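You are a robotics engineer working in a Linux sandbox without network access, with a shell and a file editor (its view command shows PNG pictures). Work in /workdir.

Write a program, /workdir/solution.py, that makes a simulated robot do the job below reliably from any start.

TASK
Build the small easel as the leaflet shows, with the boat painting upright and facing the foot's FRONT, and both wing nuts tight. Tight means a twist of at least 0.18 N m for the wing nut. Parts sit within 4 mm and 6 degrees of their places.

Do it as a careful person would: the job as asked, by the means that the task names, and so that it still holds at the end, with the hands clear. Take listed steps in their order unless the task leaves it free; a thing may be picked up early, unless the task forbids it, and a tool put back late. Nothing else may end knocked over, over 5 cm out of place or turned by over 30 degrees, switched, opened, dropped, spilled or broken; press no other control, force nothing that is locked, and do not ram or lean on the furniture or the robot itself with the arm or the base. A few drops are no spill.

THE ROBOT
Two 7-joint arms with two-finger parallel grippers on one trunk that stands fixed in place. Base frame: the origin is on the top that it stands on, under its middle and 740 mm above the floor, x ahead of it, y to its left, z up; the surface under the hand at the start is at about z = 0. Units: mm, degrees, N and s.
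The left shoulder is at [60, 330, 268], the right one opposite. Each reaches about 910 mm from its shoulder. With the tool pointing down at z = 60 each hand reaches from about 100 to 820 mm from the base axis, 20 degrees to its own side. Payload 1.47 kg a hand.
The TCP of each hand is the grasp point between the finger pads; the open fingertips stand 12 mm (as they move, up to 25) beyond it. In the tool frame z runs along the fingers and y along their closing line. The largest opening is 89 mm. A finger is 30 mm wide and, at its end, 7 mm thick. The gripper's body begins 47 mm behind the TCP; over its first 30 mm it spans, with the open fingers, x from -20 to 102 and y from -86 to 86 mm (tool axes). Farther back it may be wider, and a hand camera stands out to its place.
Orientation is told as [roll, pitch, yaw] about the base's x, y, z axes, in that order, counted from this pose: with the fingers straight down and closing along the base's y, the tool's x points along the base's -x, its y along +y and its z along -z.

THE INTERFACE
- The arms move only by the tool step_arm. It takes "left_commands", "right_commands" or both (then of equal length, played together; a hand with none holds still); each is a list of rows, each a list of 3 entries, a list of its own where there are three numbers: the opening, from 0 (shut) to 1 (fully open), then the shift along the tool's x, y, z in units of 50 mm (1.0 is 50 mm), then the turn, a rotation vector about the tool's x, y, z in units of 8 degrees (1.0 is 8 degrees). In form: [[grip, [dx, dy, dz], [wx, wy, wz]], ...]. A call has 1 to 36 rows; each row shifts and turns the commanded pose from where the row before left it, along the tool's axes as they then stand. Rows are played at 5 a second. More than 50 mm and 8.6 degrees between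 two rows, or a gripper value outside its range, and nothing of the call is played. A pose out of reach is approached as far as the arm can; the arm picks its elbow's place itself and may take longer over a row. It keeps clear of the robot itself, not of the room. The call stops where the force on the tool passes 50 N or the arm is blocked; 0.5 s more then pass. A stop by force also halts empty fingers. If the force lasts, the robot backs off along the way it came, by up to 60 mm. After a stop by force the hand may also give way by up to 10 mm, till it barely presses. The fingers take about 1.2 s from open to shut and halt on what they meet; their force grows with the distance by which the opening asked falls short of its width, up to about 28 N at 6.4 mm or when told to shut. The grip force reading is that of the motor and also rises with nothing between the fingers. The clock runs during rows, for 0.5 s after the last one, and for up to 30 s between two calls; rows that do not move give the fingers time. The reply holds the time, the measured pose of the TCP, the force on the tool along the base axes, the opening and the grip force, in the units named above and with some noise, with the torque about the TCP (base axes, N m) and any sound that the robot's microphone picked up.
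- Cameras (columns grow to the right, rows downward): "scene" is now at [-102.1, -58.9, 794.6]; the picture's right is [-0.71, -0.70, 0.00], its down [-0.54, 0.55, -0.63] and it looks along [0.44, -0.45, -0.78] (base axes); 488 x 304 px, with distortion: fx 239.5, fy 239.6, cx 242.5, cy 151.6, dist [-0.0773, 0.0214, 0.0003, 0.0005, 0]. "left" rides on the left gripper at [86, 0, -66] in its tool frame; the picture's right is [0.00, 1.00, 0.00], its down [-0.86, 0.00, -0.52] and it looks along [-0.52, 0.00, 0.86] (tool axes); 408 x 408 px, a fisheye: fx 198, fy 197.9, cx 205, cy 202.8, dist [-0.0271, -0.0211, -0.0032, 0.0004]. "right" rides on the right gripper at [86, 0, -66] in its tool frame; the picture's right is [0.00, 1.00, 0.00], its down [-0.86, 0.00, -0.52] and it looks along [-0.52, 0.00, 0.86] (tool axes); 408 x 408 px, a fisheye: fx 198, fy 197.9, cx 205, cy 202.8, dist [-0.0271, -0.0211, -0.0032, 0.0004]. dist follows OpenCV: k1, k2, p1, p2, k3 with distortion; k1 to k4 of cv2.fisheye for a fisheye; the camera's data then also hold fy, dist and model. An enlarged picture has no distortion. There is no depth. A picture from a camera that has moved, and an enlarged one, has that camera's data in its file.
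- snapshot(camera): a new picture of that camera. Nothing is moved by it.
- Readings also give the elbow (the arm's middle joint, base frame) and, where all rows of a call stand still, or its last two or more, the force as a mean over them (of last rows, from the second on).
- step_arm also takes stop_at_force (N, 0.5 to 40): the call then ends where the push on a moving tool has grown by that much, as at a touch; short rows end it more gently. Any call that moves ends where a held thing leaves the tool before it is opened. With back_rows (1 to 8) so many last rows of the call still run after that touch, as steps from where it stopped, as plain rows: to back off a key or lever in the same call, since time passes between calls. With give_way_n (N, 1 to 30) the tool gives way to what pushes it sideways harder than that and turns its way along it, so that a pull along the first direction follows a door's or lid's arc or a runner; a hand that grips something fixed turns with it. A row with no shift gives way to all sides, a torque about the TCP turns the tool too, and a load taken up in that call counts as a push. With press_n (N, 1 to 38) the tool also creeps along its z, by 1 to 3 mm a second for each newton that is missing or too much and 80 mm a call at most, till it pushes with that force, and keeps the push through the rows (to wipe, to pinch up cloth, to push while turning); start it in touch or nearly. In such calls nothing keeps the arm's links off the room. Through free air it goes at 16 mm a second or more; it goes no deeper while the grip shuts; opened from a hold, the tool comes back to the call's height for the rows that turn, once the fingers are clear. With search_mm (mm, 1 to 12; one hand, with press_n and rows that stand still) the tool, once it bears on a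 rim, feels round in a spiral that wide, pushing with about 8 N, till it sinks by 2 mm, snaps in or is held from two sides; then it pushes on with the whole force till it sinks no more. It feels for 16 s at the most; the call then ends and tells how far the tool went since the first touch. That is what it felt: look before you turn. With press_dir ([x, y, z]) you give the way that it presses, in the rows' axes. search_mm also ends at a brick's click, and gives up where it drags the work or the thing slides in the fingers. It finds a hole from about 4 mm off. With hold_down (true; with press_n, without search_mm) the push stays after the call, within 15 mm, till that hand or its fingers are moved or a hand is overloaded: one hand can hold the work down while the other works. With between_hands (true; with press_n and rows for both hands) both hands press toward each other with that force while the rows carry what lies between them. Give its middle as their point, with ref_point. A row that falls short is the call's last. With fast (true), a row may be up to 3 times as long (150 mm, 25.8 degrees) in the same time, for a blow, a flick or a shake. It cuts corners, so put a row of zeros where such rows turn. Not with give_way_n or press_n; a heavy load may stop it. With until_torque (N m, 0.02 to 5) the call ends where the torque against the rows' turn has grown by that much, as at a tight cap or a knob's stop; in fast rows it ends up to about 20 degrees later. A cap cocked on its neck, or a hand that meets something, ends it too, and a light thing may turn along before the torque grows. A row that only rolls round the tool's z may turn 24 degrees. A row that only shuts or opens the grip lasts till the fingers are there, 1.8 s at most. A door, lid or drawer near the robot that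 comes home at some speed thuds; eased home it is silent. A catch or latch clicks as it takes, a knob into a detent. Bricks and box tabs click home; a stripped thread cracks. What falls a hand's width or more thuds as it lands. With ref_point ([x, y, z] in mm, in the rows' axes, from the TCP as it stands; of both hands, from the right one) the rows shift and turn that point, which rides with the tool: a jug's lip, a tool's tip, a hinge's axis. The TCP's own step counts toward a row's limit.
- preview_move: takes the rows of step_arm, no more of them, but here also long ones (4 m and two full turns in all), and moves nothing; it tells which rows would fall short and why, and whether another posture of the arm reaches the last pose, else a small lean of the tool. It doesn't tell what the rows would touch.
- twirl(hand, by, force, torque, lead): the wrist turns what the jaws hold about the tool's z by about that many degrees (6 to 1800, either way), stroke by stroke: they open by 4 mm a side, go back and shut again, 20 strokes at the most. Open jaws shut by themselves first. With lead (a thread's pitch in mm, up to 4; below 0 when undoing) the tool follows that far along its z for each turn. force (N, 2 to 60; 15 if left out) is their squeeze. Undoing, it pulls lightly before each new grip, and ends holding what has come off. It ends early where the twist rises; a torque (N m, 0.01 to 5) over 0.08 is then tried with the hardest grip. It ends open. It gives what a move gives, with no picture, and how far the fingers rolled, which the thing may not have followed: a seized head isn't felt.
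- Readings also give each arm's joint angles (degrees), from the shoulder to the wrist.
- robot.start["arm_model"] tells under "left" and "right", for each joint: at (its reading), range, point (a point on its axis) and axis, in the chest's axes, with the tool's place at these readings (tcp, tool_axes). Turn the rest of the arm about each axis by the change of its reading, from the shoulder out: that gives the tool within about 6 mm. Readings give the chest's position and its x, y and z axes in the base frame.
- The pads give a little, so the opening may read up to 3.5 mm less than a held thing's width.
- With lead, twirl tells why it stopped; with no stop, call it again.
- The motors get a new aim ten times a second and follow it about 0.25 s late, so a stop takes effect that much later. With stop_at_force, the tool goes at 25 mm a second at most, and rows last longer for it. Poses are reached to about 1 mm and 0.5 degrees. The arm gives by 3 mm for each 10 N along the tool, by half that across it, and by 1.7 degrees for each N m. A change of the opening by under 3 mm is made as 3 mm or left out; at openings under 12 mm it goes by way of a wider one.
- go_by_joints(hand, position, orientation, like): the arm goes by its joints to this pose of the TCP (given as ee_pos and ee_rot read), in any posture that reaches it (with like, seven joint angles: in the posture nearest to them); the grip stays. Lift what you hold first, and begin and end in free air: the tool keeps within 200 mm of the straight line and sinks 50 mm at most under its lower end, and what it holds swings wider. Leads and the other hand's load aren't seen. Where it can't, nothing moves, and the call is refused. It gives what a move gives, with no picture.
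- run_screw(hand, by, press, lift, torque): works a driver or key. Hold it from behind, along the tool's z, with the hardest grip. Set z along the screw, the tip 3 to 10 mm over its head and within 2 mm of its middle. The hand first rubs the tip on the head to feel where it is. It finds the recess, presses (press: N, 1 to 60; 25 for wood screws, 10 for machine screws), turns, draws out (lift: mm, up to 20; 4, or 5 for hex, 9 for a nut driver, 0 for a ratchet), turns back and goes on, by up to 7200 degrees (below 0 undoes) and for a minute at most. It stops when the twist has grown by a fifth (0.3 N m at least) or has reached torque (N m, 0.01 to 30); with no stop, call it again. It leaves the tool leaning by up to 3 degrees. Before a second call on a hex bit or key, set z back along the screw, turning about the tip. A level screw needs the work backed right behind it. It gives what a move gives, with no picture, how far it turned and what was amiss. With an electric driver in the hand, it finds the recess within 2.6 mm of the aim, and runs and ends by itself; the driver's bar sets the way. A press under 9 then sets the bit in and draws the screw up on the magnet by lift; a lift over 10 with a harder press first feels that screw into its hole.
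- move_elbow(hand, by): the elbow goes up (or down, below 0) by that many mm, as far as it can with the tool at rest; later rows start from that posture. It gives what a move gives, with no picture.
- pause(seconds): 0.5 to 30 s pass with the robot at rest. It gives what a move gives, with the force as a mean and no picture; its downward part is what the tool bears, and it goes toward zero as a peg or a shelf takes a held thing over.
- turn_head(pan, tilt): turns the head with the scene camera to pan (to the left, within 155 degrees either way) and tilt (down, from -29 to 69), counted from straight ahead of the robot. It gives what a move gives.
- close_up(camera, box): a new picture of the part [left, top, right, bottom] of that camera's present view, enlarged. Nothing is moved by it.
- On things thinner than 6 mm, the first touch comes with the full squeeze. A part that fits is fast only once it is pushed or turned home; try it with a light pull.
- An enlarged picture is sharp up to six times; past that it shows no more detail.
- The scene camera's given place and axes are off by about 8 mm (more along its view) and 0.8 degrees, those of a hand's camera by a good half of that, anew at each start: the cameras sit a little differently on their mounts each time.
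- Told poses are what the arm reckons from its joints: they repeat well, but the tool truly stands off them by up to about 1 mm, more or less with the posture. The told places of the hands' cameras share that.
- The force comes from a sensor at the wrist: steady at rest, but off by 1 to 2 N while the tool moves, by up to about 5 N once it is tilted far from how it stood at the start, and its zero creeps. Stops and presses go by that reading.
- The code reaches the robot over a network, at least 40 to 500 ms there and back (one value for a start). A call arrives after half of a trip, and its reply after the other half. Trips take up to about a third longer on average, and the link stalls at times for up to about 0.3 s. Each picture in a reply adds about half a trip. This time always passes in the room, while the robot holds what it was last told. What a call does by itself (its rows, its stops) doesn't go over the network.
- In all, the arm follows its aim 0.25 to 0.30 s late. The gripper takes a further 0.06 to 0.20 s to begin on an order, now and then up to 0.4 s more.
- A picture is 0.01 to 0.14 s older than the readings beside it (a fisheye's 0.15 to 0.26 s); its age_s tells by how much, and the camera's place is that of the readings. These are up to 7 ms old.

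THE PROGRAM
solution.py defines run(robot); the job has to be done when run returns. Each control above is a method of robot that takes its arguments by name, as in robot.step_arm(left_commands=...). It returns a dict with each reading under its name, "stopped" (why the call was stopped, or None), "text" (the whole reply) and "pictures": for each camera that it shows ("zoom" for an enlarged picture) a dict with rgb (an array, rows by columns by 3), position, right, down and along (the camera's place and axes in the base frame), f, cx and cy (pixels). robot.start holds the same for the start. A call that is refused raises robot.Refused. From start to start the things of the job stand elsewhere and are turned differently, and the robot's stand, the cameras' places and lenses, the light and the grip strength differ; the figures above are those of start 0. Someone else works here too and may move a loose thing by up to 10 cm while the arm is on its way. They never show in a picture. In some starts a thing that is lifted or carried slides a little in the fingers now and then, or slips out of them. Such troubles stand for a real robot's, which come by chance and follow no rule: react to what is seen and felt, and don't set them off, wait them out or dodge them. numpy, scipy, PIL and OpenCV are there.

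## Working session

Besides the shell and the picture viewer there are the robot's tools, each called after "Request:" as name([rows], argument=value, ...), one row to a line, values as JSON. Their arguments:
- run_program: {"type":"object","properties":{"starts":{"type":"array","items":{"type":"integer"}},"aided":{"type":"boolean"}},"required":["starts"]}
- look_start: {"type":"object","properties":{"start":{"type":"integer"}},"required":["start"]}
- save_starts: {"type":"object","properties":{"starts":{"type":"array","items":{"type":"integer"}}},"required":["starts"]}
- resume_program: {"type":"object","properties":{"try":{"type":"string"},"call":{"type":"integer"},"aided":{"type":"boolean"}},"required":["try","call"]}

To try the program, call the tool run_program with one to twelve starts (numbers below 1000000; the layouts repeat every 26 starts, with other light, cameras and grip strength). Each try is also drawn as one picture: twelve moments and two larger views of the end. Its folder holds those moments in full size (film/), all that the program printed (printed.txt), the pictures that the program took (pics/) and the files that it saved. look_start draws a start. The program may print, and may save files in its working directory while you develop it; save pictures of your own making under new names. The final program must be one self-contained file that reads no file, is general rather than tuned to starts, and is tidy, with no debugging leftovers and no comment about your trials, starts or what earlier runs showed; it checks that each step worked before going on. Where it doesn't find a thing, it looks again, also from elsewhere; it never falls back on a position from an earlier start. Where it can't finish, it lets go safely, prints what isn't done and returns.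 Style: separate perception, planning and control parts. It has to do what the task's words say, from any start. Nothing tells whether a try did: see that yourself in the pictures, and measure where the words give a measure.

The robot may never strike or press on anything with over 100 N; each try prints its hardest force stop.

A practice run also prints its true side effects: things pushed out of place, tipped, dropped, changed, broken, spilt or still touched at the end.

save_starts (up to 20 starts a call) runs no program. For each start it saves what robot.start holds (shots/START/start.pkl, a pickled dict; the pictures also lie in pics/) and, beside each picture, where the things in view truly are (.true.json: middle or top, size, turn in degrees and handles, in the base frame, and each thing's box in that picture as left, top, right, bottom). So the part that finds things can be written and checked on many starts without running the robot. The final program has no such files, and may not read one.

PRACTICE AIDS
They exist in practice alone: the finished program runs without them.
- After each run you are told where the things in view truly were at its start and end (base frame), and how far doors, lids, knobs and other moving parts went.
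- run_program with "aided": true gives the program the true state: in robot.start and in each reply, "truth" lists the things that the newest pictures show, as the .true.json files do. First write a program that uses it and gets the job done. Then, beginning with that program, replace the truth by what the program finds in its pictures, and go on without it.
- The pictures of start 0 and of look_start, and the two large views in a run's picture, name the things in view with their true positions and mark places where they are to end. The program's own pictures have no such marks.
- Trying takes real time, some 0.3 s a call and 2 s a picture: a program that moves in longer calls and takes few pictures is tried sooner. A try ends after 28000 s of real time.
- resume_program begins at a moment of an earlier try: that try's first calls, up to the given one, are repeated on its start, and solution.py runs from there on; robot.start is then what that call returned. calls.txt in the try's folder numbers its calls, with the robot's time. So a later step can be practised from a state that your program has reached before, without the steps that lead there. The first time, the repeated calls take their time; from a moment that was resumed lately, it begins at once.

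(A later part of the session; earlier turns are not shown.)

```bash
cd /workdir/dev; cat src/h_control.py src/i_worker.py src/j_job.py; cat aid.py lib.py tplan.py
```

```text
# ======================================================================================
# Control, part 1: one arm, its jaws and its camera
# ======================================================================================

class Setback(Exception):
    """A move or a step did not go as it should."""


class Arm:
    ROWS_A_CALL = 36

    def __init__(self, robot, hand):
        self.robot, self.hand = robot, hand
        self.readings = robot.start
        self.chain = Chain(robot.start, hand)
        self.lens = View(robot.start['pictures'][hand])
        self.mount = np.eye(4)
        self.grip = 1.0
        self.at_rest = True
        self.aim = self.tool

    def _read(self, name):
        return np.array(self.readings[f'{self.hand}_{name}'], float)

    @property
    def tool(self):
        return pose(self._read('ee_pos'), Rotation.from_euler('xyz', self._read('ee_rot'), degrees=True).as_matrix() @ TOOL_DOWN)

    @property
    def posture(self):
        return self._read('joint angles')

    @property
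    def opening(self):
        return float(self._read('gripper_width'))

    @property
    def force(self):
        return self._read('contact_force')

    @property
    def torque(self):
        return self._read('ft_torque')

    def _move(self, control, **arguments):
        """Returns why the move was stopped, or None."""
        self.readings = control(**arguments)
        self.at_rest = False
        if self.readings['stopped']:
            self.aim = pose(self.tool[:3, 3], (self.aim if apart(self.aim, self.tool)[1] < 1 else self.tool)[:3, :3])
        return self.readings['stopped']

    def rest(self):
        if not self.at_rest:
            self.readings = self.robot.pause(seconds=0.5)
            self.at_rest = True

    def row(self, motion=np.eye(4)):
        return [self.grip, (motion[:3, 3] / 50).tolist(), (rotation_vector(motion) / 8).tolist()]

    def play(self, rows, **options):
        for first in range(0, len(rows), self.ROWS_A_CALL):
            stopped = self._move(self.robot.step_arm, **{f'{self.hand}_commands': rows[first:first + self.ROWS_A_CALL]}, **options)
            if stopped:
                return stopped
        return None

    def follow(self, poses, **options):
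        poses = [self.aim] + list(poses)
        self.aim = poses[-1]
        return self.play([self.row(inverse(a) @ b) for a, b in zip(poses, poses[1:])], **options)

    def glide(self, goal, step=20.0, **options):
        """Move the tool in a straight line, `step` mm a row at most."""
        distance, angle = apart(self.aim, goal)
        count = int(max(distance / step, angle / 6)) + 1
        return self.follow([between(self.aim, goal, (k + 1) / count) for k in range(count)], **options)

    def hold_at(self, goal, within=0.35, tries=4):
        """Bring the tool to rest at a nearby pose, as closely as the arm can."""
        for _ in range(tries):
            self.rest()
            distance, angle = apart(self.tool, goal)
            if distance < within and angle < within / 2:
                break
            if self.glide(goal):
                raise Setback('the hand met something')
        self.rest()

    def swing(self, posture):
        """Go by the joints, in pieces short enough for the way to be the planned one."""
        start = self.posture
        pieces = int(np.max(np.abs(posture - start) / [35, 30, 35, 35, 60, 50, 100])) + 1
        for first, last in itertools.pairwise(np.linspace(start, posture, pieces + 1)):
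            tools = self.chain.forward(np.linspace(first, last, int(np.abs(last - first).max() / 2.5) + 2))[0]
            angles = Rotation.from_matrix(tools[-1, :3, :3] @ TOOL_DOWN).as_euler('xyz', degrees=True)
            before, self.aim = self.aim, tools[-1]
            try:
                stopped = self._move(self.robot.go_by_joints, hand=self.hand, position=tools[-1, :3, 3].tolist(),
                                     orientation=angles.tolist(), like=last.tolist())
            except self.robot.Refused:
                print('REFUSED', first.round(), last.round())  # DEV
                self.aim = before
                stopped = self.follow(tools[1:])
            if stopped:
                raise Setback(f'the arm was stopped on its way: {stopped}')

    def jaws(self, opening):
        self.grip = float(np.clip(opening / WIDEST, 0, 1))
        self.play([self.row()])

    def _view(self, picture):
        return View(picture, self.mount, [(hand_shape(round(self.opening)), self.tool)])

    def snapshot(self):
        self.rest()
        return self._view(self.robot.snapshot(camera=self.hand)['pictures'][self.hand])

    def close_up(self, points, margin=8):
        """An enlarged picture of the part of the view where the points lie."""
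        self.rest()
        pixels = self.lens.pixels(apply(inverse(self.tool @ CAMERA @ self.mount), points))
        pixels = np.clip(pixels, 30, self.lens.size - 30)
        half = np.clip(np.ptp(pixels, axis=0).max() / 2 + margin, 30, 140)
        middle = np.clip((pixels.min(0) + pixels.max(0)) / 2, half + 8, self.lens.size - half - 8)
        frame = np.r_[middle - half, middle + half].round().astype(int).tolist()
        return self._view(self.robot.close_up(camera=self.hand, box=frame)['pictures']['zoom'])


# ======================================================================================
# Control, part 2: getting about, looking, taking and putting down
# ======================================================================================

class Worker:
    """The working arm, with what it knows of the things on the table."""

    def __init__(self, robot):
        self.arm = Arm(robot, 'right')
        self.things = []
        self.planner = Planner(self.arm.chain, self.things)
        self.held = None
        self.hold = None

    def of_kind(self, kind):
        return [thing for thing in self.things if thing.kind is kind]

    def others(self, thing):
        """The (shape, pose) pairs that may hide the thing."""
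        return [(other.kind.shape, other.pose) for other in self.things if other is not thing and other is not self.held]

    @property
    def bulk(self):
        hand = hand_boxes(round(self.arm.opening))
        return hand + self.held.kind.shape.boxes.at(inverse(self.hold.tool)) if self.held else hand

    # ---- getting about

    def travel(self, posture):
        arm = self.arm
        way = self.planner.way(arm.posture, posture, self.bulk, self.planner.obstacles([self.held]))
        if way is None:
            raise Setback('there is no free way for the arm')
        departure, postures, arrival = way
        self.glide(departure)
        for posture in postures:
            arm.swing(posture)
            self.check_hold()
        self.glide(arrival)

    def glide(self, goal, **options):
        distance, angle = apart(self.arm.tool, goal)
        stopped = self.arm.glide(goal, **options) if distance > 1.5 or angle > 1 else None
        self.check_hold()
        if stopped:
            raise Setback(f'the hand was stopped: {stopped}')

    def visit(self, target, distance, slants, **choice):
        """Go where the camera sees the target; tells whether there is such a place."""
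        postures = self.planner.stations(target, distance, slants, self.bulk, **choice)
        if not len(postures):
            return False
        effort = self.planner.strain(postures) + np.abs(postures - self.arm.posture).max(1) / 40
        self.travel(postures[effort.argmin()])
        return True

    # ---- looking

    def pictures(self, *spots, wide=True):
        """A wide picture, and a close-up of each set of points."""
        views = [self.arm.snapshot()] * wide if wide else []
        views += [self.arm.close_up(points) for points in spots]
        for view in views if self.held else ():
            view.blockers.append((self.held.kind.shape, self.arm.tool @ inverse(self.hold.tool)))
        return views

    def calibrate(self):
        foot, = self.of_kind(FOOT)
        groups = []
        for slant, distance, count in ((31, 230, 4), (0, 230, 1), (52, 260, 2)):
            for sector in np.arange(count) * 360 / count:
                if self.visit(foot.middle, distance, [slant], bearings=sector + np.linspace(0, 200 / count, 5)):
                    groups.append(self.pictures(apply(foot.pose, FOOT.shape.corners), wide=False))
        found = calibrate(FOOT.shape, foot.pose, groups)
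        if found is None:
            raise Setback('the camera could not be checked against the foot')
        self.arm.mount, foot.pose = found
        foot.doubt = 0.5

    def sight(self, thing, around):
        """Measure a loose thing from where the hand is; tells whether it is where it was thought to be."""
        near = thing.kind.shape.edges[:, :3]
        near = apply(thing.pose, near)
        near = near[np.linalg.norm(near - around, axis=1) < 100]
        views = self.pictures(near)
        far = 2 + 1.5 * thing.doubt
        size = np.linalg.norm(np.ptp(thing.kind.shape.corners, axis=0))
        fit = fit_shape(thing.kind.shape, thing.pose, views, [far, far, 0.5, 0.15, 0.15, 100 * far / size], others=self.others(thing))
        note('sight', thing, fit, views)  # DEV
        if fit.support < 0.5:
            return False
        thing.pose, thing.doubt = fit.pose, 1.0
        return True

    def measure_hold(self):
        """Measure how the held thing sits between the fingers, and whether it has slid."""
        shape = self.held.kind.shape
        self.arm.rest()
        tool = self.arm.tool
        points = apply(inverse(self.hold.tool), shape.edges[:, :3])
        view = self.arm.close_up(apply(tool, points[points[:, 0] > min(10, points[:, 0].max() - 30)]), margin=20)
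        guess, pivot = tool @ inverse(self.hold.tool), tool @ shift(z=fingertip_depth(self.hold.width) - 6)
        firm, slid = (fit_shape(shape, guess, [view], spread, pivot)
                      for spread in ([0.8, 0.5, 0.8, 0.3, 0.5, 0.3], [5, 0.7, 5, 0.5, 4, 0.4]))
        moved = np.linalg.norm(apply(slid.pose @ inverse(guess), pivot[:3, 3]) - pivot[:3, 3])
        fit = slid if slid.support > firm.support + (0.06 if moved < 2.5 else -0.02) else firm
        self.held.pose = guess  # DEV
        note('hold' if fit is firm else 'SLID', self.held, fit, [view], pivot)  # DEV
        if fit.support < 0.45:
            raise Setback(f'the {self.held.kind.name} does not sit in the fingers as it should')
        self.held.pose, self.hold = fit.pose, Grasp(inverse(fit.pose) @ tool, self.hold.width, self.hold.cost)

    # ---- taking and putting down

    def check_hold(self):
        if self.held:
            self.held.pose = self.arm.tool @ inverse(self.hold.tool)
            if not -4 < self.arm.opening - self.hold.width < 2.5:
                raise Setback(f'the {self.held.kind.name} is not between the fingers')

    def take(self, thing, transfer):
        arm, grasp = self.arm, transfer.grasp
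        self.travel(transfer.hover)
        arm.jaws(transfer.opening + 10)
        if not self.sight(thing, (thing.pose @ grasp.tool)[:3, 3]):
            raise Setback(f'the {thing.kind.name} is not where it was')
        arm.jaws(transfer.opening)
        tool = level(thing.pose, thing.kind) @ grasp.tool
        self.glide(raised(tool, 30))
        arm.hold_at(raised(tool, 30), 0.6)
        if arm.glide(tool, stop_at_force=6):
            note('touch', arm.tool[2, 3] - tool[2, 3], arm.force)  # DEV
            if arm.tool[2, 3] > tool[2, 3] + 2.5:
                raise Setback(f'the fingers met something over the {thing.kind.name}')
        arm.jaws(0)
        arm.rest()
        grip = inverse(thing.pose) @ arm.tool
        centred = grip @ shift(y=(inverse(grip) @ grasp.tool)[1, 3])
        self.held, self.hold = thing, Grasp(pose(centred[:3, 3], grasp.tool[:3, :3]), grasp.width, grasp.cost)
        note('closed', arm.opening, arm.force, pose_twist(inverse(grasp.tool) @ grip))  # DEV
        self.check_hold()
        self.glide(raised(arm.tool, 45), step=12)

    def release(self):
        """Open the fingers and draw the hand back."""
        arm = self.arm
        self.held.pose = arm.tool @ inverse(self.hold.tool)
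        arm.jaws(self.hold.width + 8)
        self.held = self.hold = None
        clear = self.planner.escape(arm.tool, self.bulk, self.planner.obstacles(), arm.posture)
        if clear is None:
            raise Setback('there is no free way back for the hand')
        self.glide(clear)


def level(T, kind):
    """The nearest pose in which a thing of this kind lies flat, with its middle kept."""
    rests = [rest @ twin for rest in kind.rests for twin in kind.twins]
    up = max((rest[2, :3] for rest in rests), key=lambda axis: axis @ T[2, :3])
    middle = pose(apply(T, kind.shape.middle))
    return middle @ turn(np.degrees(np.cross(T[:3, :3] @ up, Z))) @ inverse(middle) @ T


# ======================================================================================
# The job: the leaflet's steps
# ======================================================================================

class Builder(Worker):
    """Puts the easel together, part by part."""

    @property
    def foot(self):
        return self.of_kind(FOOT)[0]

    def built(self, kind):
        return [thing for thing in self.of_kind(kind) if thing.place is not None]

    def free_places(self, kind):
        return [place for place in kind.places if not any(thing.place is place for thing in self.things)]

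    def choose(self, kind):
        targets = [self.foot.pose @ place @ twin for place in self.free_places(kind) for twin in kind.twins]
        options = [(self.planner.transfer(thing, targets, kind.travel, kind.grasps), thing)
                   for thing in self.of_kind(kind) if thing.place is None]
        transfer, thing = min((option for option in options if option[0]), key=lambda option: option[0].cost)
        return thing, transfer

    def sockets(self, kind, place):
        """The built things that a part goes onto, each with the point of it that the part meets first."""
        if kind in (RAIL, UPRIGHT):
            points = along_x((-SPAN, SPAN), 55, 28) if kind is RAIL else [place[:3, 3] + 22 * Z]
            return [(self.foot, np.array(points))]
        if kind in (PAINTING, CUP):
            ledge, = self.built(LEDGE)
            points = along_x((-SPAN, SPAN), -3, 12) if kind is PAINTING else [(place[0, 3], -3, 12)]
            return [(ledge, np.array(points))]
        return [(upright, np.array([(0, 0, 222)])) for upright in self.built(UPRIGHT)
                if kind is not NUT or upright.place[0, 3] == place[0, 3]]

    def aim(self, place, target):
        """Look at the sockets from both sides, the part in hand, and tell the pose that the part is to take."""
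        arm, kind = self.arm, self.held.kind
        sockets = self.sockets(kind, place)
        entry = kind.waiting(target) @ self.hold.tool
        obstacles = self.planner.obstacles([self.held])
        views = []
        for side in (1, -1):
            for offset in ASIDE[kind]:
                aside = raised(entry, 10) @ shift(y=side * offset)
                way = line(arm.tool, aside)
                if (self.planner.tool_room(way, self.bulk, obstacles).min() > 3
                        and self.planner.posture_for(way, obstacles, arm.posture)[0] is not None):
                    self.glide(aside)
                    spots = [apply(host.pose, point) + box_corners(box(-20, 20, -20, 20, -20, 14))
                             for host, points in sockets for point in points]
                    views += self.pictures(*spots, wide=False)
                    break
        self.glide(entry)
        for host, points in sockets:
            pivot = pose(apply(host.pose, points).mean(0))
            shape = SOCKET_SHAPES.get(host.kind, host.kind.shape)
            fit = fit_shape(shape, host.pose, views, [2.5, 2.5, 1, 0.3, 0.3, 0.8], pivot, self.others(host))
            note('socket', host, fit, views, pivot, shape)  # DEV
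            if fit.support < 0.4:
                raise Setback(f'the {host.kind.name} is not where it was')
            host.pose = fit.pose
        seen = np.vstack([apply(host.pose, points) for host, points in sockets])
        meant = np.vstack([apply(np.eye(4) if host.place is None else host.place, points) for host, points in sockets])
        if len(seen) == 2:
            yaw = bearing(seen[1] - seen[0]) - bearing(meant[1] - meant[0])
        else:
            yaw = bearing((sockets[0][0] if kind is not NUT else self.foot).pose[:3, 0])
        frame = pose(seen.mean(0)) @ turn(Z, yaw) @ pose(-meant.mean(0))
        return min((frame @ place @ twin for twin in kind.twins), key=lambda T: apart(T, target)[1])

    def build_in(self, kind):
        arm = self.arm
        thing, transfer = self.choose(kind)
        place = min(self.free_places(kind), key=lambda P: apart(self.foot.pose @ P, transfer.target)[0])
        note('plan', kind.name, transfer.grasp.cost, transfer.cost, transfer.opening)  # DEV
        self.take(thing, transfer)
        self.travel(transfer.entry)
        target = self.aim(place, transfer.target)
        self.measure_hold()
        self.lower(target, kind)
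        thing.place, thing.doubt = place, 0.5
        self.release()

    def lower(self, target, kind):
        """Lower the held part onto its seat; where it lands on a rim instead, try again a little aside."""
        arm = self.arm
        across = unit(arm.tool[:3, 1] * [1, 1, 0])
        height = kind.travel + 4
        for ahead, aside in PROBES:
            seat = pose(ahead * np.cross(across, Z) + aside * across) @ target @ self.hold.tool
            arm.hold_at(raised(seat, height), 0.5, 3)
            stopped = arm.glide(raised(seat, -4), step=5, stop_at_force=6)
            arm.rest()
            self.check_hold()
            left = arm.tool[2, 3] - seat[2, 3]
            note('down', pose_twist(inverse(target) @ arm.tool @ inverse(self.hold.tool)), arm.force, arm.torque, bool(stopped))  # DEV
            if left < 4:
                self.measure_hold()
                return
            height = left + 4
            self.glide(raised(arm.tool, 4))
        raise Setback(f'the {kind.name} does not go down into its place')


PROBES = [(0, 0), (1.8, 0), (-1.8, 0), (0, 1.5), (0, -1.5), (3.6, 0), (-3.6, 0)]
ASIDE = {RAIL: (60, 40, 25), UPRIGHT: (40, 25), LEDGE: (85, 60, 40), PAINTING: (40, 25), CLAMP: (85, 60, 40),
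         HEAD_RAIL: (75, 55, 35), NUT: (40, 25), CUP: (40, 25, 15)}
SOCKET_SHAPES = {UPRIGHT: make_upright().shape.drop_edges(lambda x, y, z: z < 160)}

NAMES={'canvas clamp':CLAMP,'canvas holder':HOLDER,'dipper cup':CUP,'easel foot':FOOT,'easel ledge':LEDGE,'easel upright':UPRIGHT,'head rail':HEAD_RAIL,'leaflet':LEAFLET,'notched back rail':RAIL,'small boat painting':PAINTING,'wing nut':NUT}
def things_of(tr):
    out=[]
    for t in tr:
        k=NAMES.get(t['name'])
        if k is None: continue
        x,y,z=t['centre']
        if k is LEAFLET: out.append(Thing(k,shift(x,y)@turn(Z,t['yaw']),10)); continue
        T=k.resting(x,y,t['yaw'],1 if (k is NUT and t['tilt']>45) else 0)
        if k is PAINTING: T=raised(T,8)
        out.append(Thing(k,T,1.5))
    return out
np.set_printoptions(precision=2,suppress=True,linewidth=170)
_n=[0]
def draw(view,items,k=1.5,others=()):
    im=cv2.resize(view.rgb,None,fx=k,fy=k,interpolation=cv2.INTER_CUBIC)
    for sh,T in items:
        sc=EdgeScan(view,sh,T,T,2,others)
        if sc.count:
            for p,o in zip(sc.pixels,sc.outline): cv2.circle(im,tuple(np.round((p*k+(k-1)/2)*8).astype(int)),7,(0,255,0) if o else (0,128,255),-1,cv2.LINE_AA,3)
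    return im
KINDS=[FOOT,RAIL,UPRIGHT,LEDGE,PAINTING,CLAMP,HEAD_RAIL,NUT,CUP,HOLDER,LEAFLET]
DUMP=False; RESUME=None; _B=[None]; _calls=[0]
class Spy:
    def __init__(s,r): s._r=r; s.start=r.start; s.Refused=r.Refused
    def __getattr__(s,k):
        f=getattr(s._r,k)
        def g(**a):
            try: return f(**a)
            finally: _calls[0]+=1
        return g
def checkpoint():
    import pickle
    b=_B[0]
    if b is None: return
    d=dict(things=[(KINDS.index(t.kind),t.pose,t.doubt,None if t.place is None else [i for i,P in enumerate(t.kind.places) if P is t.place][0]) for t in b.things],
      mount=b.arm.mount,grip=b.arm.grip,held=None if b.held is None else b.things.index(b.held),hold=None if b.hold is None else vars(b.hold),
      extra={k:v for k,v in vars(b).items() if isinstance(v,(np.ndarray,float,int))},table=getattr(b.planner,'table',None),lens={k:v for k,v in b.arm.lens.picture.items() if k!='rgb'})
    with open('ck.pkl','ab') as f: pickle.dump((_calls[0],d),f)
def restore(robot,d):
    robot.start['pictures']={'right':dict(d['lens'],rgb=np.zeros((408,408,3),np.uint8)),'left':dict(d['lens'],rgb=np.zeros((408,408,3),np.uint8))}
    b=Builder(robot); _B[0]=b
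    b.things+=[Thing(KINDS[k],T,dd,None if p is None else KINDS[k].places[p]) for k,T,dd,p in d['things']]
    b.arm.mount,b.arm.grip=d['mount'],d['grip']; vars(b).update(d['extra'])
    if d['table'] is not None: b.planner.table=d['table']
    if d['held'] is not None: b.held,b.hold=b.things[d['held']],Grasp(**d['hold'])
    return b
def note(tag,*a):
    checkpoint(); print(f'[{_calls[0]}]',end=' ')
    if len(a)>1 and isinstance(a[1],Fit):
        th,fit,views=a[:3]; P=a[3] if len(a)>3 else pose(th.middle); sh=a[4] if len(a)>4 else th.kind.shape
        _n[0]+=1
        print(f'{tag}#{_n[0]}',th.kind.name,'sup %.2f n %d'%(fit.support,fit.points),pose_twist(inverse(P)@fit.pose@inverse(th.pose)@P),flush=True)
        if DUMP:
            import pickle; pickle.dump(dict(kind=KINDS.index(th.kind),guess=th.pose,fit=fit.pose,pivot=P,views=[(v.picture,v.mount,v.blockers[0][1] if v.blockers else None) for v in views],opening=_B[0].arm.opening),open(f'n{_n[0]:03d}_{tag}.pkl','wb'))
        ims=[draw(v,[(sh,fit.pose)]) for v in views[:4]]
        if ims: cv2.imwrite(f'n{_n[0]:03d}_{tag}.jpg',np.hstack(ims)[:,:,::-1])
    else: print(tag,*[round(float(x),2) if isinstance(x,(float,np.floating)) else x for x in a],flush=True)
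def aided_setup(robot):
    """both arms up, left parked, things from the truth"""
    robot=Spy(robot)
    if RESUME:
        import pickle,base64; _calls[0],d=pickle.loads(base64.b64decode(RESUME)); return restore(robot,d)
    b=_B[0]=Builder(robot); L=Arm(robot,'left'); tr={}
    def add(r):
        for t in r.get('truth',[]): tr[(t['name'],round(t['centre'][0]/10),round(t['centre'][1]/10))]=t
    add(robot.start)
    L.glide(raised(L.tool,50)); L.swing(L.chain.postures(pose((280,480,380),TOOL_DOWN)@turn(Z,180))[0][0,0])
    b.arm.readings=L.readings; b.arm.glide(raised(b.arm.tool,50))
    b.arm.swing(b.arm.chain.postures(pose((400,-250,380),TOOL_DOWN)@turn(Z,180))[0][0,0])
    add(robot.snapshot(camera='right')); add(robot.snapshot(camera='scene')); add(robot.snapshot(camera='left'))
    b.things+=things_of(tr.values()); print(len(b.things),'things')
    return b
import glob as _g
for _f in sorted(_g.glob('/workdir/dev/src/*.py')): exec(compile(open(_f).read(),_f,'exec'))
exec(open('/workdir/dev/aid.py').read())
from util import *
import pickle,time
from layouts import truth
def dump(run,n):
    d=pickle.load(open(_g.glob(f'/workdir/runs/{run}_*/n{n:03d}_*.pkl')[0],'rb')); d['kind']=KINDS[d['kind']]
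    d['views']=[View(p,m,[(hand_shape(round(d['opening'])),T)]) for p,m,T in d['views']]; return d
def start(s): return pickle.load(open(f'/workdir/shots/{s}/start.pkl','rb'))
def worst(pl,tools,bulk,without):
    b=bulk.at(tools); out=[]
    for t in pl.scene:
        if t in without: continue
        g=b.gaps(t.kind.shape.boxes.at(t.pose,t.doubt)); out.append((round(g.min(),1),t.kind.name,int(g.argmin()%len(bulk.radii))))
    for o,n in((pl.trunk,'trunk'),(TABLE,'table')): g=b.gaps(o); out.append((round(g.min(),1),n,int(g.argmin()%len(bulk.radii))))
    return [(float(a),b,c) for a,b,c in sorted(out)[:2]]
def setup(s):
    scene=Scene(things_of(truth(s)))
    for t in scene: t.doubt=10 if t.kind is LEAFLET else 1
    return scene,Planner(Chain(start(s),'right'),scene)
def whypick(pl,th,grasps,n=8):
    ob=pl.obstacles([th]); k=0
    for g in sorted(grasps,key=lambda g:g.cost):
        tool=th.pose@g.tool
        if tool[2,2]>-.4: continue
        p=pl.picking(th,g,ob); Q,ok=pl.chain.postures(tool)
        print('  pick %.1f'%g.cost,g.tool[:3,3].round(),'lean %.0f'%np.degrees(np.arcsin(tool[2,0])),p and round(p[2],1),worst(pl,line(raised(tool,55),tool),hand_boxes(g.width+6),[th]),Q[0,0].round(),ok[0,0],pl.arm_room(Q[0,:1],ob).round())
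        k+=1
        if k>=n: break
from lib import *
import sys
def one(s):
    t0=time.time()
    scene=Scene(things_of(truth(s))); ch=Chain(start(s),'right'); pl=Planner(ch,scene)
    for t in scene: t.doubt=10 if t.kind is LEAFLET else 1
    foot=scene.foot; foot.doubt=0.5
    out=f'{s:2d} '; q=np.array([20,0,0,90,0,90,20.])
    def do(tr):
        nonlocal q
        th=tr.thing
        r1=pl.way(q,tr.hover,hand_boxes(tr.opening),pl.obstacles())
        bulk=hand_boxes(tr.grasp.width)+th.kind.shape.boxes.at(inverse(tr.grasp.tool))
        r2=pl.way(tr.hover,tr.entry,bulk,pl.obstacles([th]))
        th.pose=tr.target
        e=pl.escape(tr.target@tr.grasp.tool,hand_boxes(tr.grasp.width+8),pl.obstacles())
        q=ch.solve(e,tr.entry)[0][0]
        return f'{th.kind.name[:4]}:{tr.grasp.cost:.0f}/{tr.cost:.1f}'+''.join('!' if r is None else '' for r in(r1,r2))
    def room(first):
        o=''
        for h in pl.hindered():
            tr=pl.detour(*h)
            o+=' ['+(do(tr) if tr else h[0].kind.name[:4]+' none')+f' {h[3]:.0f}]'
            if tr and h[0].kind is NUT: h[0].pose=raised(h[0].pose,-2.5)
        return o
    out+=room(True)
    for kind in LEAFLET_STEPS:
        tr=pl.next_fitting(kind)
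        if tr is None: out+=room(False); tr=pl.next_fitting(kind)
        if tr is None:
            out+=f' {kind.name[:4]}:FAIL'; th=scene.loose(kind)[0]; th.place=scene.free_places(kind)[0]; th.pose=foot.pose@th.place; continue
        out+=' '+do(tr); tr.thing.place=nearest_place(scene,kind,tr.target); tr.thing.doubt=.5
    return out+f' {time.time()-t0:.0f}s'
if __name__=='__main__':
    import multiprocessing as mp
    with mp.Pool(2) as p:
        for o in p.imap(one,list(map(int,sys.argv[1:])) or range(26)): print(o,flush=True)
```

View /workdir/dev/lay.png

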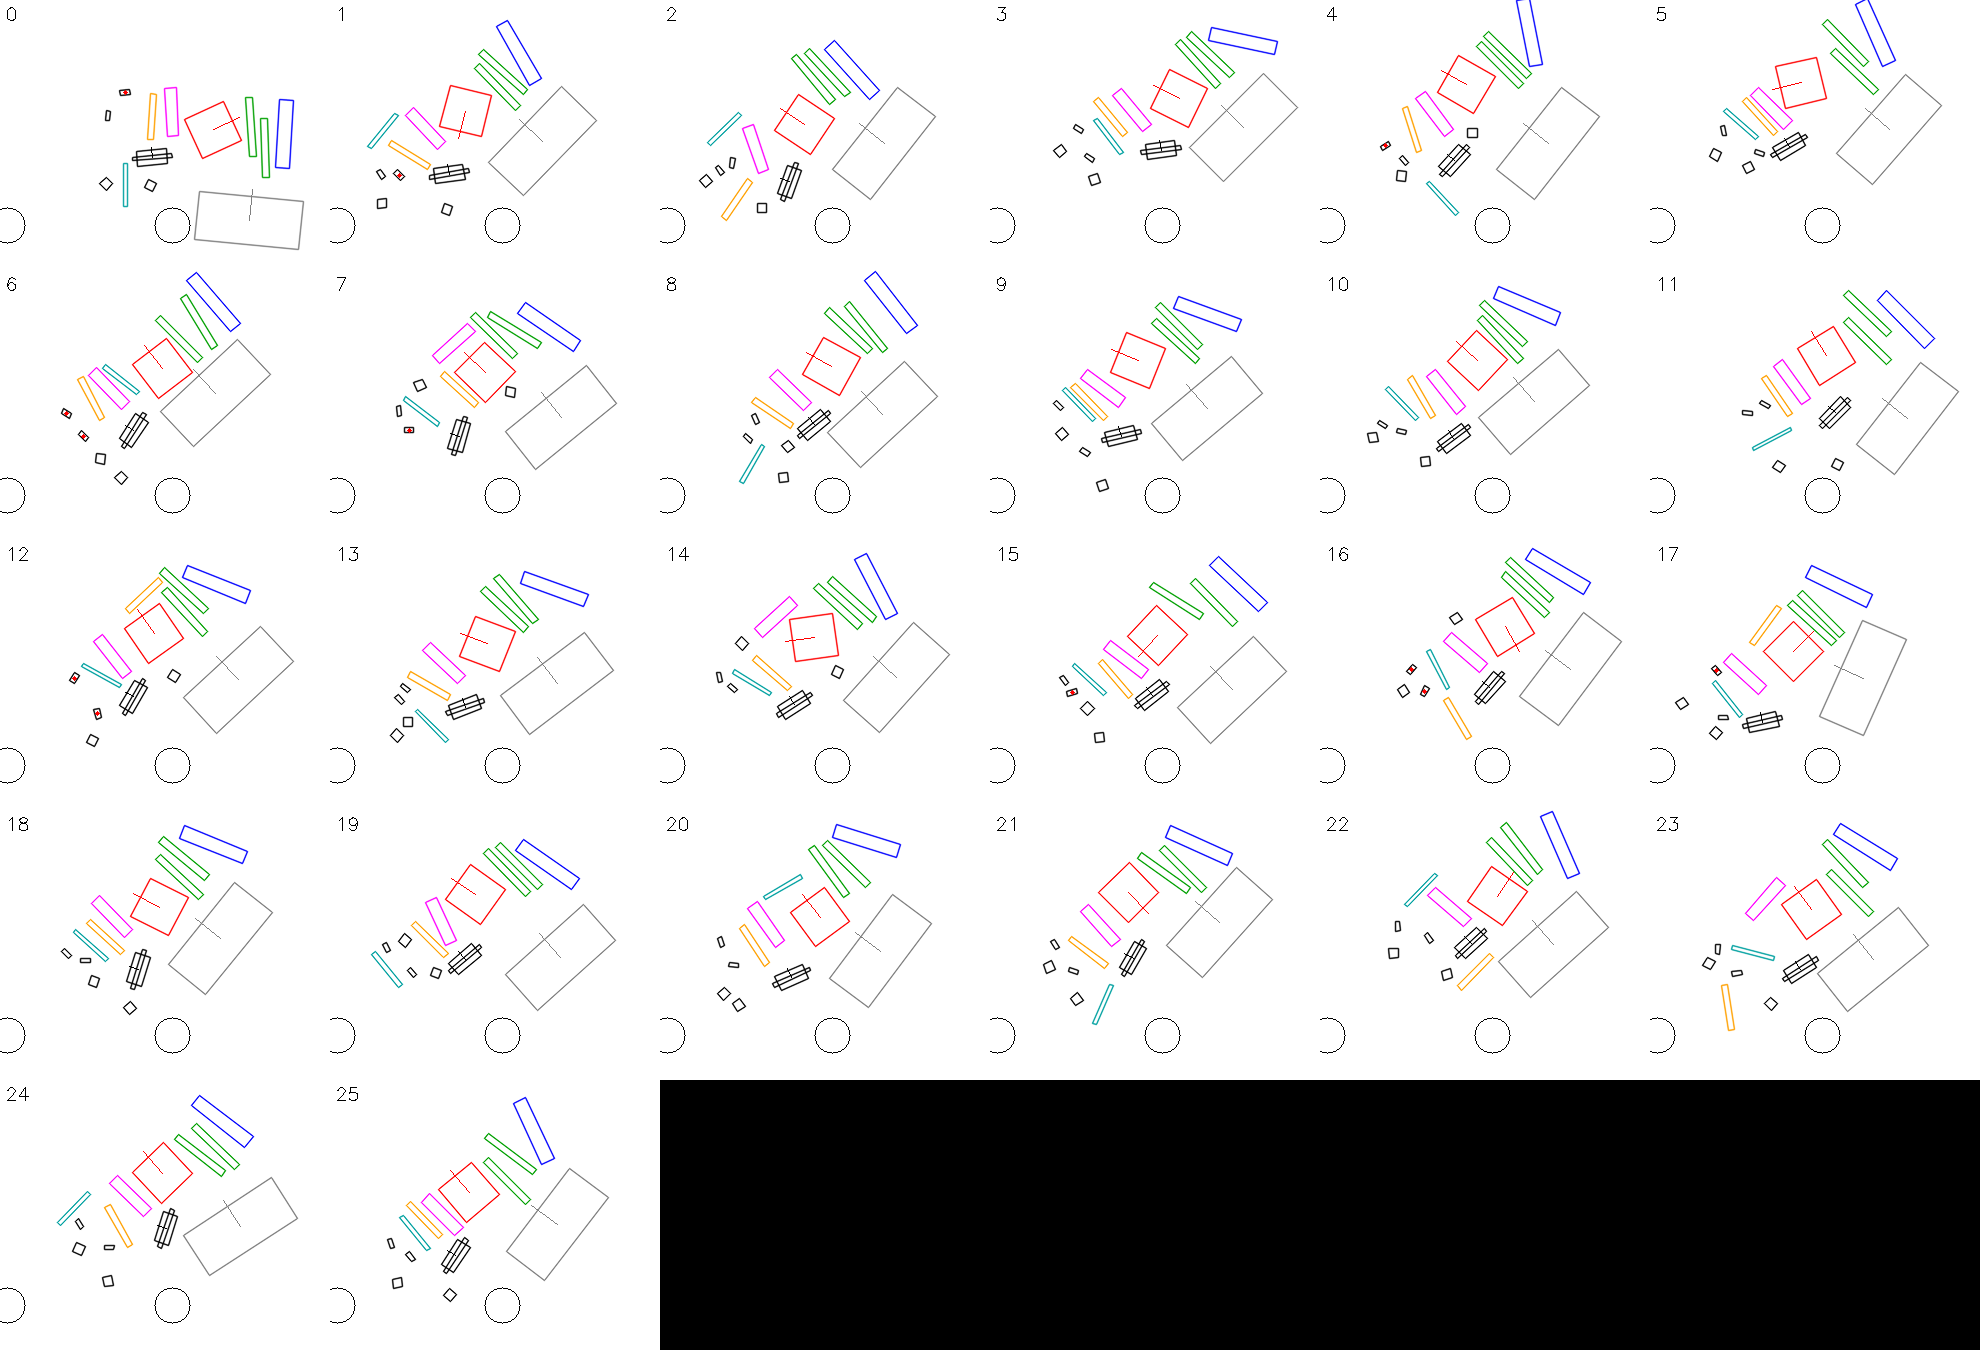

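View /workdir/start0/pics/000_scene.png

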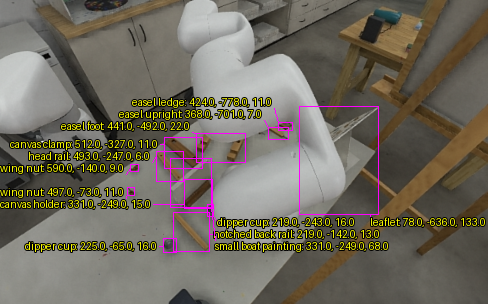

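```bash
cd /workdir/dev; cat layouts.py util.py x2.py x3.py; ls /workdir/runs /workdir/shots; ls /workdir/runs/018*/ | head -50
```

```text
import json,pickle,sys,glob
import numpy as np, cv2
def truth(s):
    th={}
    for c in ['scene','left','right']:
        for t in json.load(open(f'/workdir/shots/{s}/pics/000_{c}.true.json'))['things']:
            th[(t['name'],tuple(t['centre']))]=t
    return [th[k] for k in sorted(th)]
if __name__=='__main__':
  tiles=[]
  for s in range(26):
    im=np.full((390,330,3),255,np.uint8)
    P=lambda x,y:(int(130-y*0.22*1.0-20),int(300-x*0.22))
    P=lambda x,y:(int(90-y*0.25),int(300-x*0.25))
    cv2.putText(im,str(s),(5,20),0,0.6,(0,0,0),1)
    for y in(330,-330):
        cv2.circle(im,P(60,y),18,(0,0,0),1)
    for t in truth(s):
        c=np.array(t['centre'][:2]);a=np.radians(t['yaw']);sz=t['size']
        l,w=sz[0],sz[1]
        if t['tilt']==90: w=sz[2]
        u=np.array([np.cos(a),np.sin(a)]);v=np.array([-u[1],u[0]])
        pts=np.array([P(*(c+i*l/2*u+j*w/2*v)) for i,j in[(1,1),(1,-1),(-1,-1),(-1,1)]])
        col={'easel foot':(0,0,255),'easel upright':(0,160,0),'easel ledge':(255,0,0),'head rail':(0,160,255),'canvas clamp':(255,0,255),'notched back rail':(160,160,0),'leaflet':(128,128,128)}.get(t['name'],(0,0,0))
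        cv2.polylines(im,[pts],True,col,1,cv2.LINE_AA)
        if t['name'] in('easel foot','small boat painting','leaflet'): cv2.line(im,P(*c),P(*(c-v*w*.5-v*30)),col,1)
        if t['tilt'] not in (0,) and t['name']!='easel upright': cv2.circle(im,P(*c),2,(0,0,255),-1)
    tiles.append(im[60:330])
    cv2.putText(tiles[-1],str(s),(5,20),0,0.6,(0,0,0),1)
    print(s,[(t['name'][:12],t['tilt']) for t in truth(s) if t['tilt']!=0 and t['name']!='easel upright'],len(truth(s)), [t['size'] for t in truth(s) if t['name'] in('easel foot','small boat painting','easel ledge')],set(t['name'] for t in truth(s))-set(t['name'] for t in truth(0)))
  while len(tiles)%6: tiles.append(tiles[0]*0)
  cv2.imwrite('/workdir/dev/lay.png',np.vstack([np.hstack(tiles[i:i+6]) for i in range(0,len(tiles),6)]))
import json,cv2,numpy as np,glob,os,sys
np.set_printoptions(precision=2,suppress=True,linewidth=170)
def load(run,i):
    f=glob.glob(f'/workdir/runs/{run}*/pics/{i:03d}_*.png')[0] if isinstance(i,int) else glob.glob(f'/workdir/runs/{run}*/pics/{i}.png')[0]
    d=json.load(open(f[:-4]+'.json'))
    d={k:(np.array(v) if isinstance(v,list) else v) for k,v in d.items()}
    d['rgb']=cv2.imread(f)[:,:,::-1].copy(); return d
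def grid(ims,cols):
    H=max(i.shape[0] for i in ims);W=max(i.shape[1] for i in ims)
    ims=[cv2.copyMakeBorder(i,0,H-i.shape[0],0,W-i.shape[1],0) for i in ims]
    while len(ims)%cols: ims.append(ims[0]*0)
    return np.vstack([np.hstack(ims[i:i+cols]) for i in range(0,len(ims),cols)])
def save(f,im): cv2.imwrite('/workdir/dev/'+f,np.ascontiguousarray(im[:,:,::-1]))
DUMP=True
def run(robot):
    b=aided_setup(robot); a=b.arm
    b.calibrate()
    for kind in LEAFLET_STEPS[:7]: b.build_in(kind); note("done")
    kind=NUT
    thing=[t for t in b.of_kind(NUT) if t.pose[2,2]>.9][0]
    targets=[b.foot.pose@P@turn(Z,w) for P in NUT.places for w in range(0,360,30)]
    transfer=b.planner.transfer(thing,targets,kind.travel,kind.grasps)
    place=min(NUT.places,key=lambda P: apart(b.foot.pose@P,transfer.target)[0])
    b.take(thing,transfer); b.travel(transfer.entry)
    b.aim(place,transfer.target); b.measure_hold()
    host=b.sockets(NUT,place)[0][0]
    target=pose(apply(host.pose,(0,0,226)),transfer.target[:3,:3]); b.target=target
    seat=target@b.hold.tool
    a.hold_at(raised(seat,16)); note('over',a.posture,a.chain.limits.ravel())
    st=a.glide(raised(seat,-2),step=3,stop_at_force=4); a.rest()
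    note('down',pose_twist(inverse(target)@a.tool@inverse(b.hold.tool)),a.force,a.torque,a.readings['text'])
    b.measure_hold()
DUMP=True
def run(robot):
    b=aided_setup(robot); a=b.arm
    th=[t for t in b.of_kind(NUT) if t.pose[2,2]<.5][0]; views=[]
    for sl,br in ((31,range(0,120,30)),(50,range(120,240,30)),(50,range(240,360,30)),(0,range(0,360,30))):
        if b.visit(th.middle,170,[sl],bearings=br): views.append(a.close_up(apply(th.pose,NUT.shape.corners)))
    fit=fit_shape(NUT.shape,th.pose,views,[2,2,2,8,8,8],pose(th.middle,th.pose[:3,:3]))
    note('nut',th,fit,views,pose(th.middle,th.pose[:3,:3])); print(fit.pose)
    a.jaws(38); v=a.close_up(apply(a.tool,[(0,30,25),(0,-30,25),(15,0,0)])); cv2.imwrite('f.jpg',v.rgb[:,:,::-1])
/workdir/runs:
002_start1
004_start1
005_start1
006_start1
007_start1
008_start1
009_start1
010_start1
011_start1
012_start1
013_start7
014_start7
015_start7
016_start7
017_start7
018_start7
019_start7
020_start15
021_start15
022_start15
023_start15

/workdir/shots:
0
1
10
11
12
13
14
15
16
17
18
19
2
20
21
22
23
24
25
3
4
5
6
7
8
9
calls.txt
ck.pkl
film
film.png
pics
printed.txt
solution.py
v1.jpg
v2.jpg
v3.jpg
v4.jpg
v5.jpg
```

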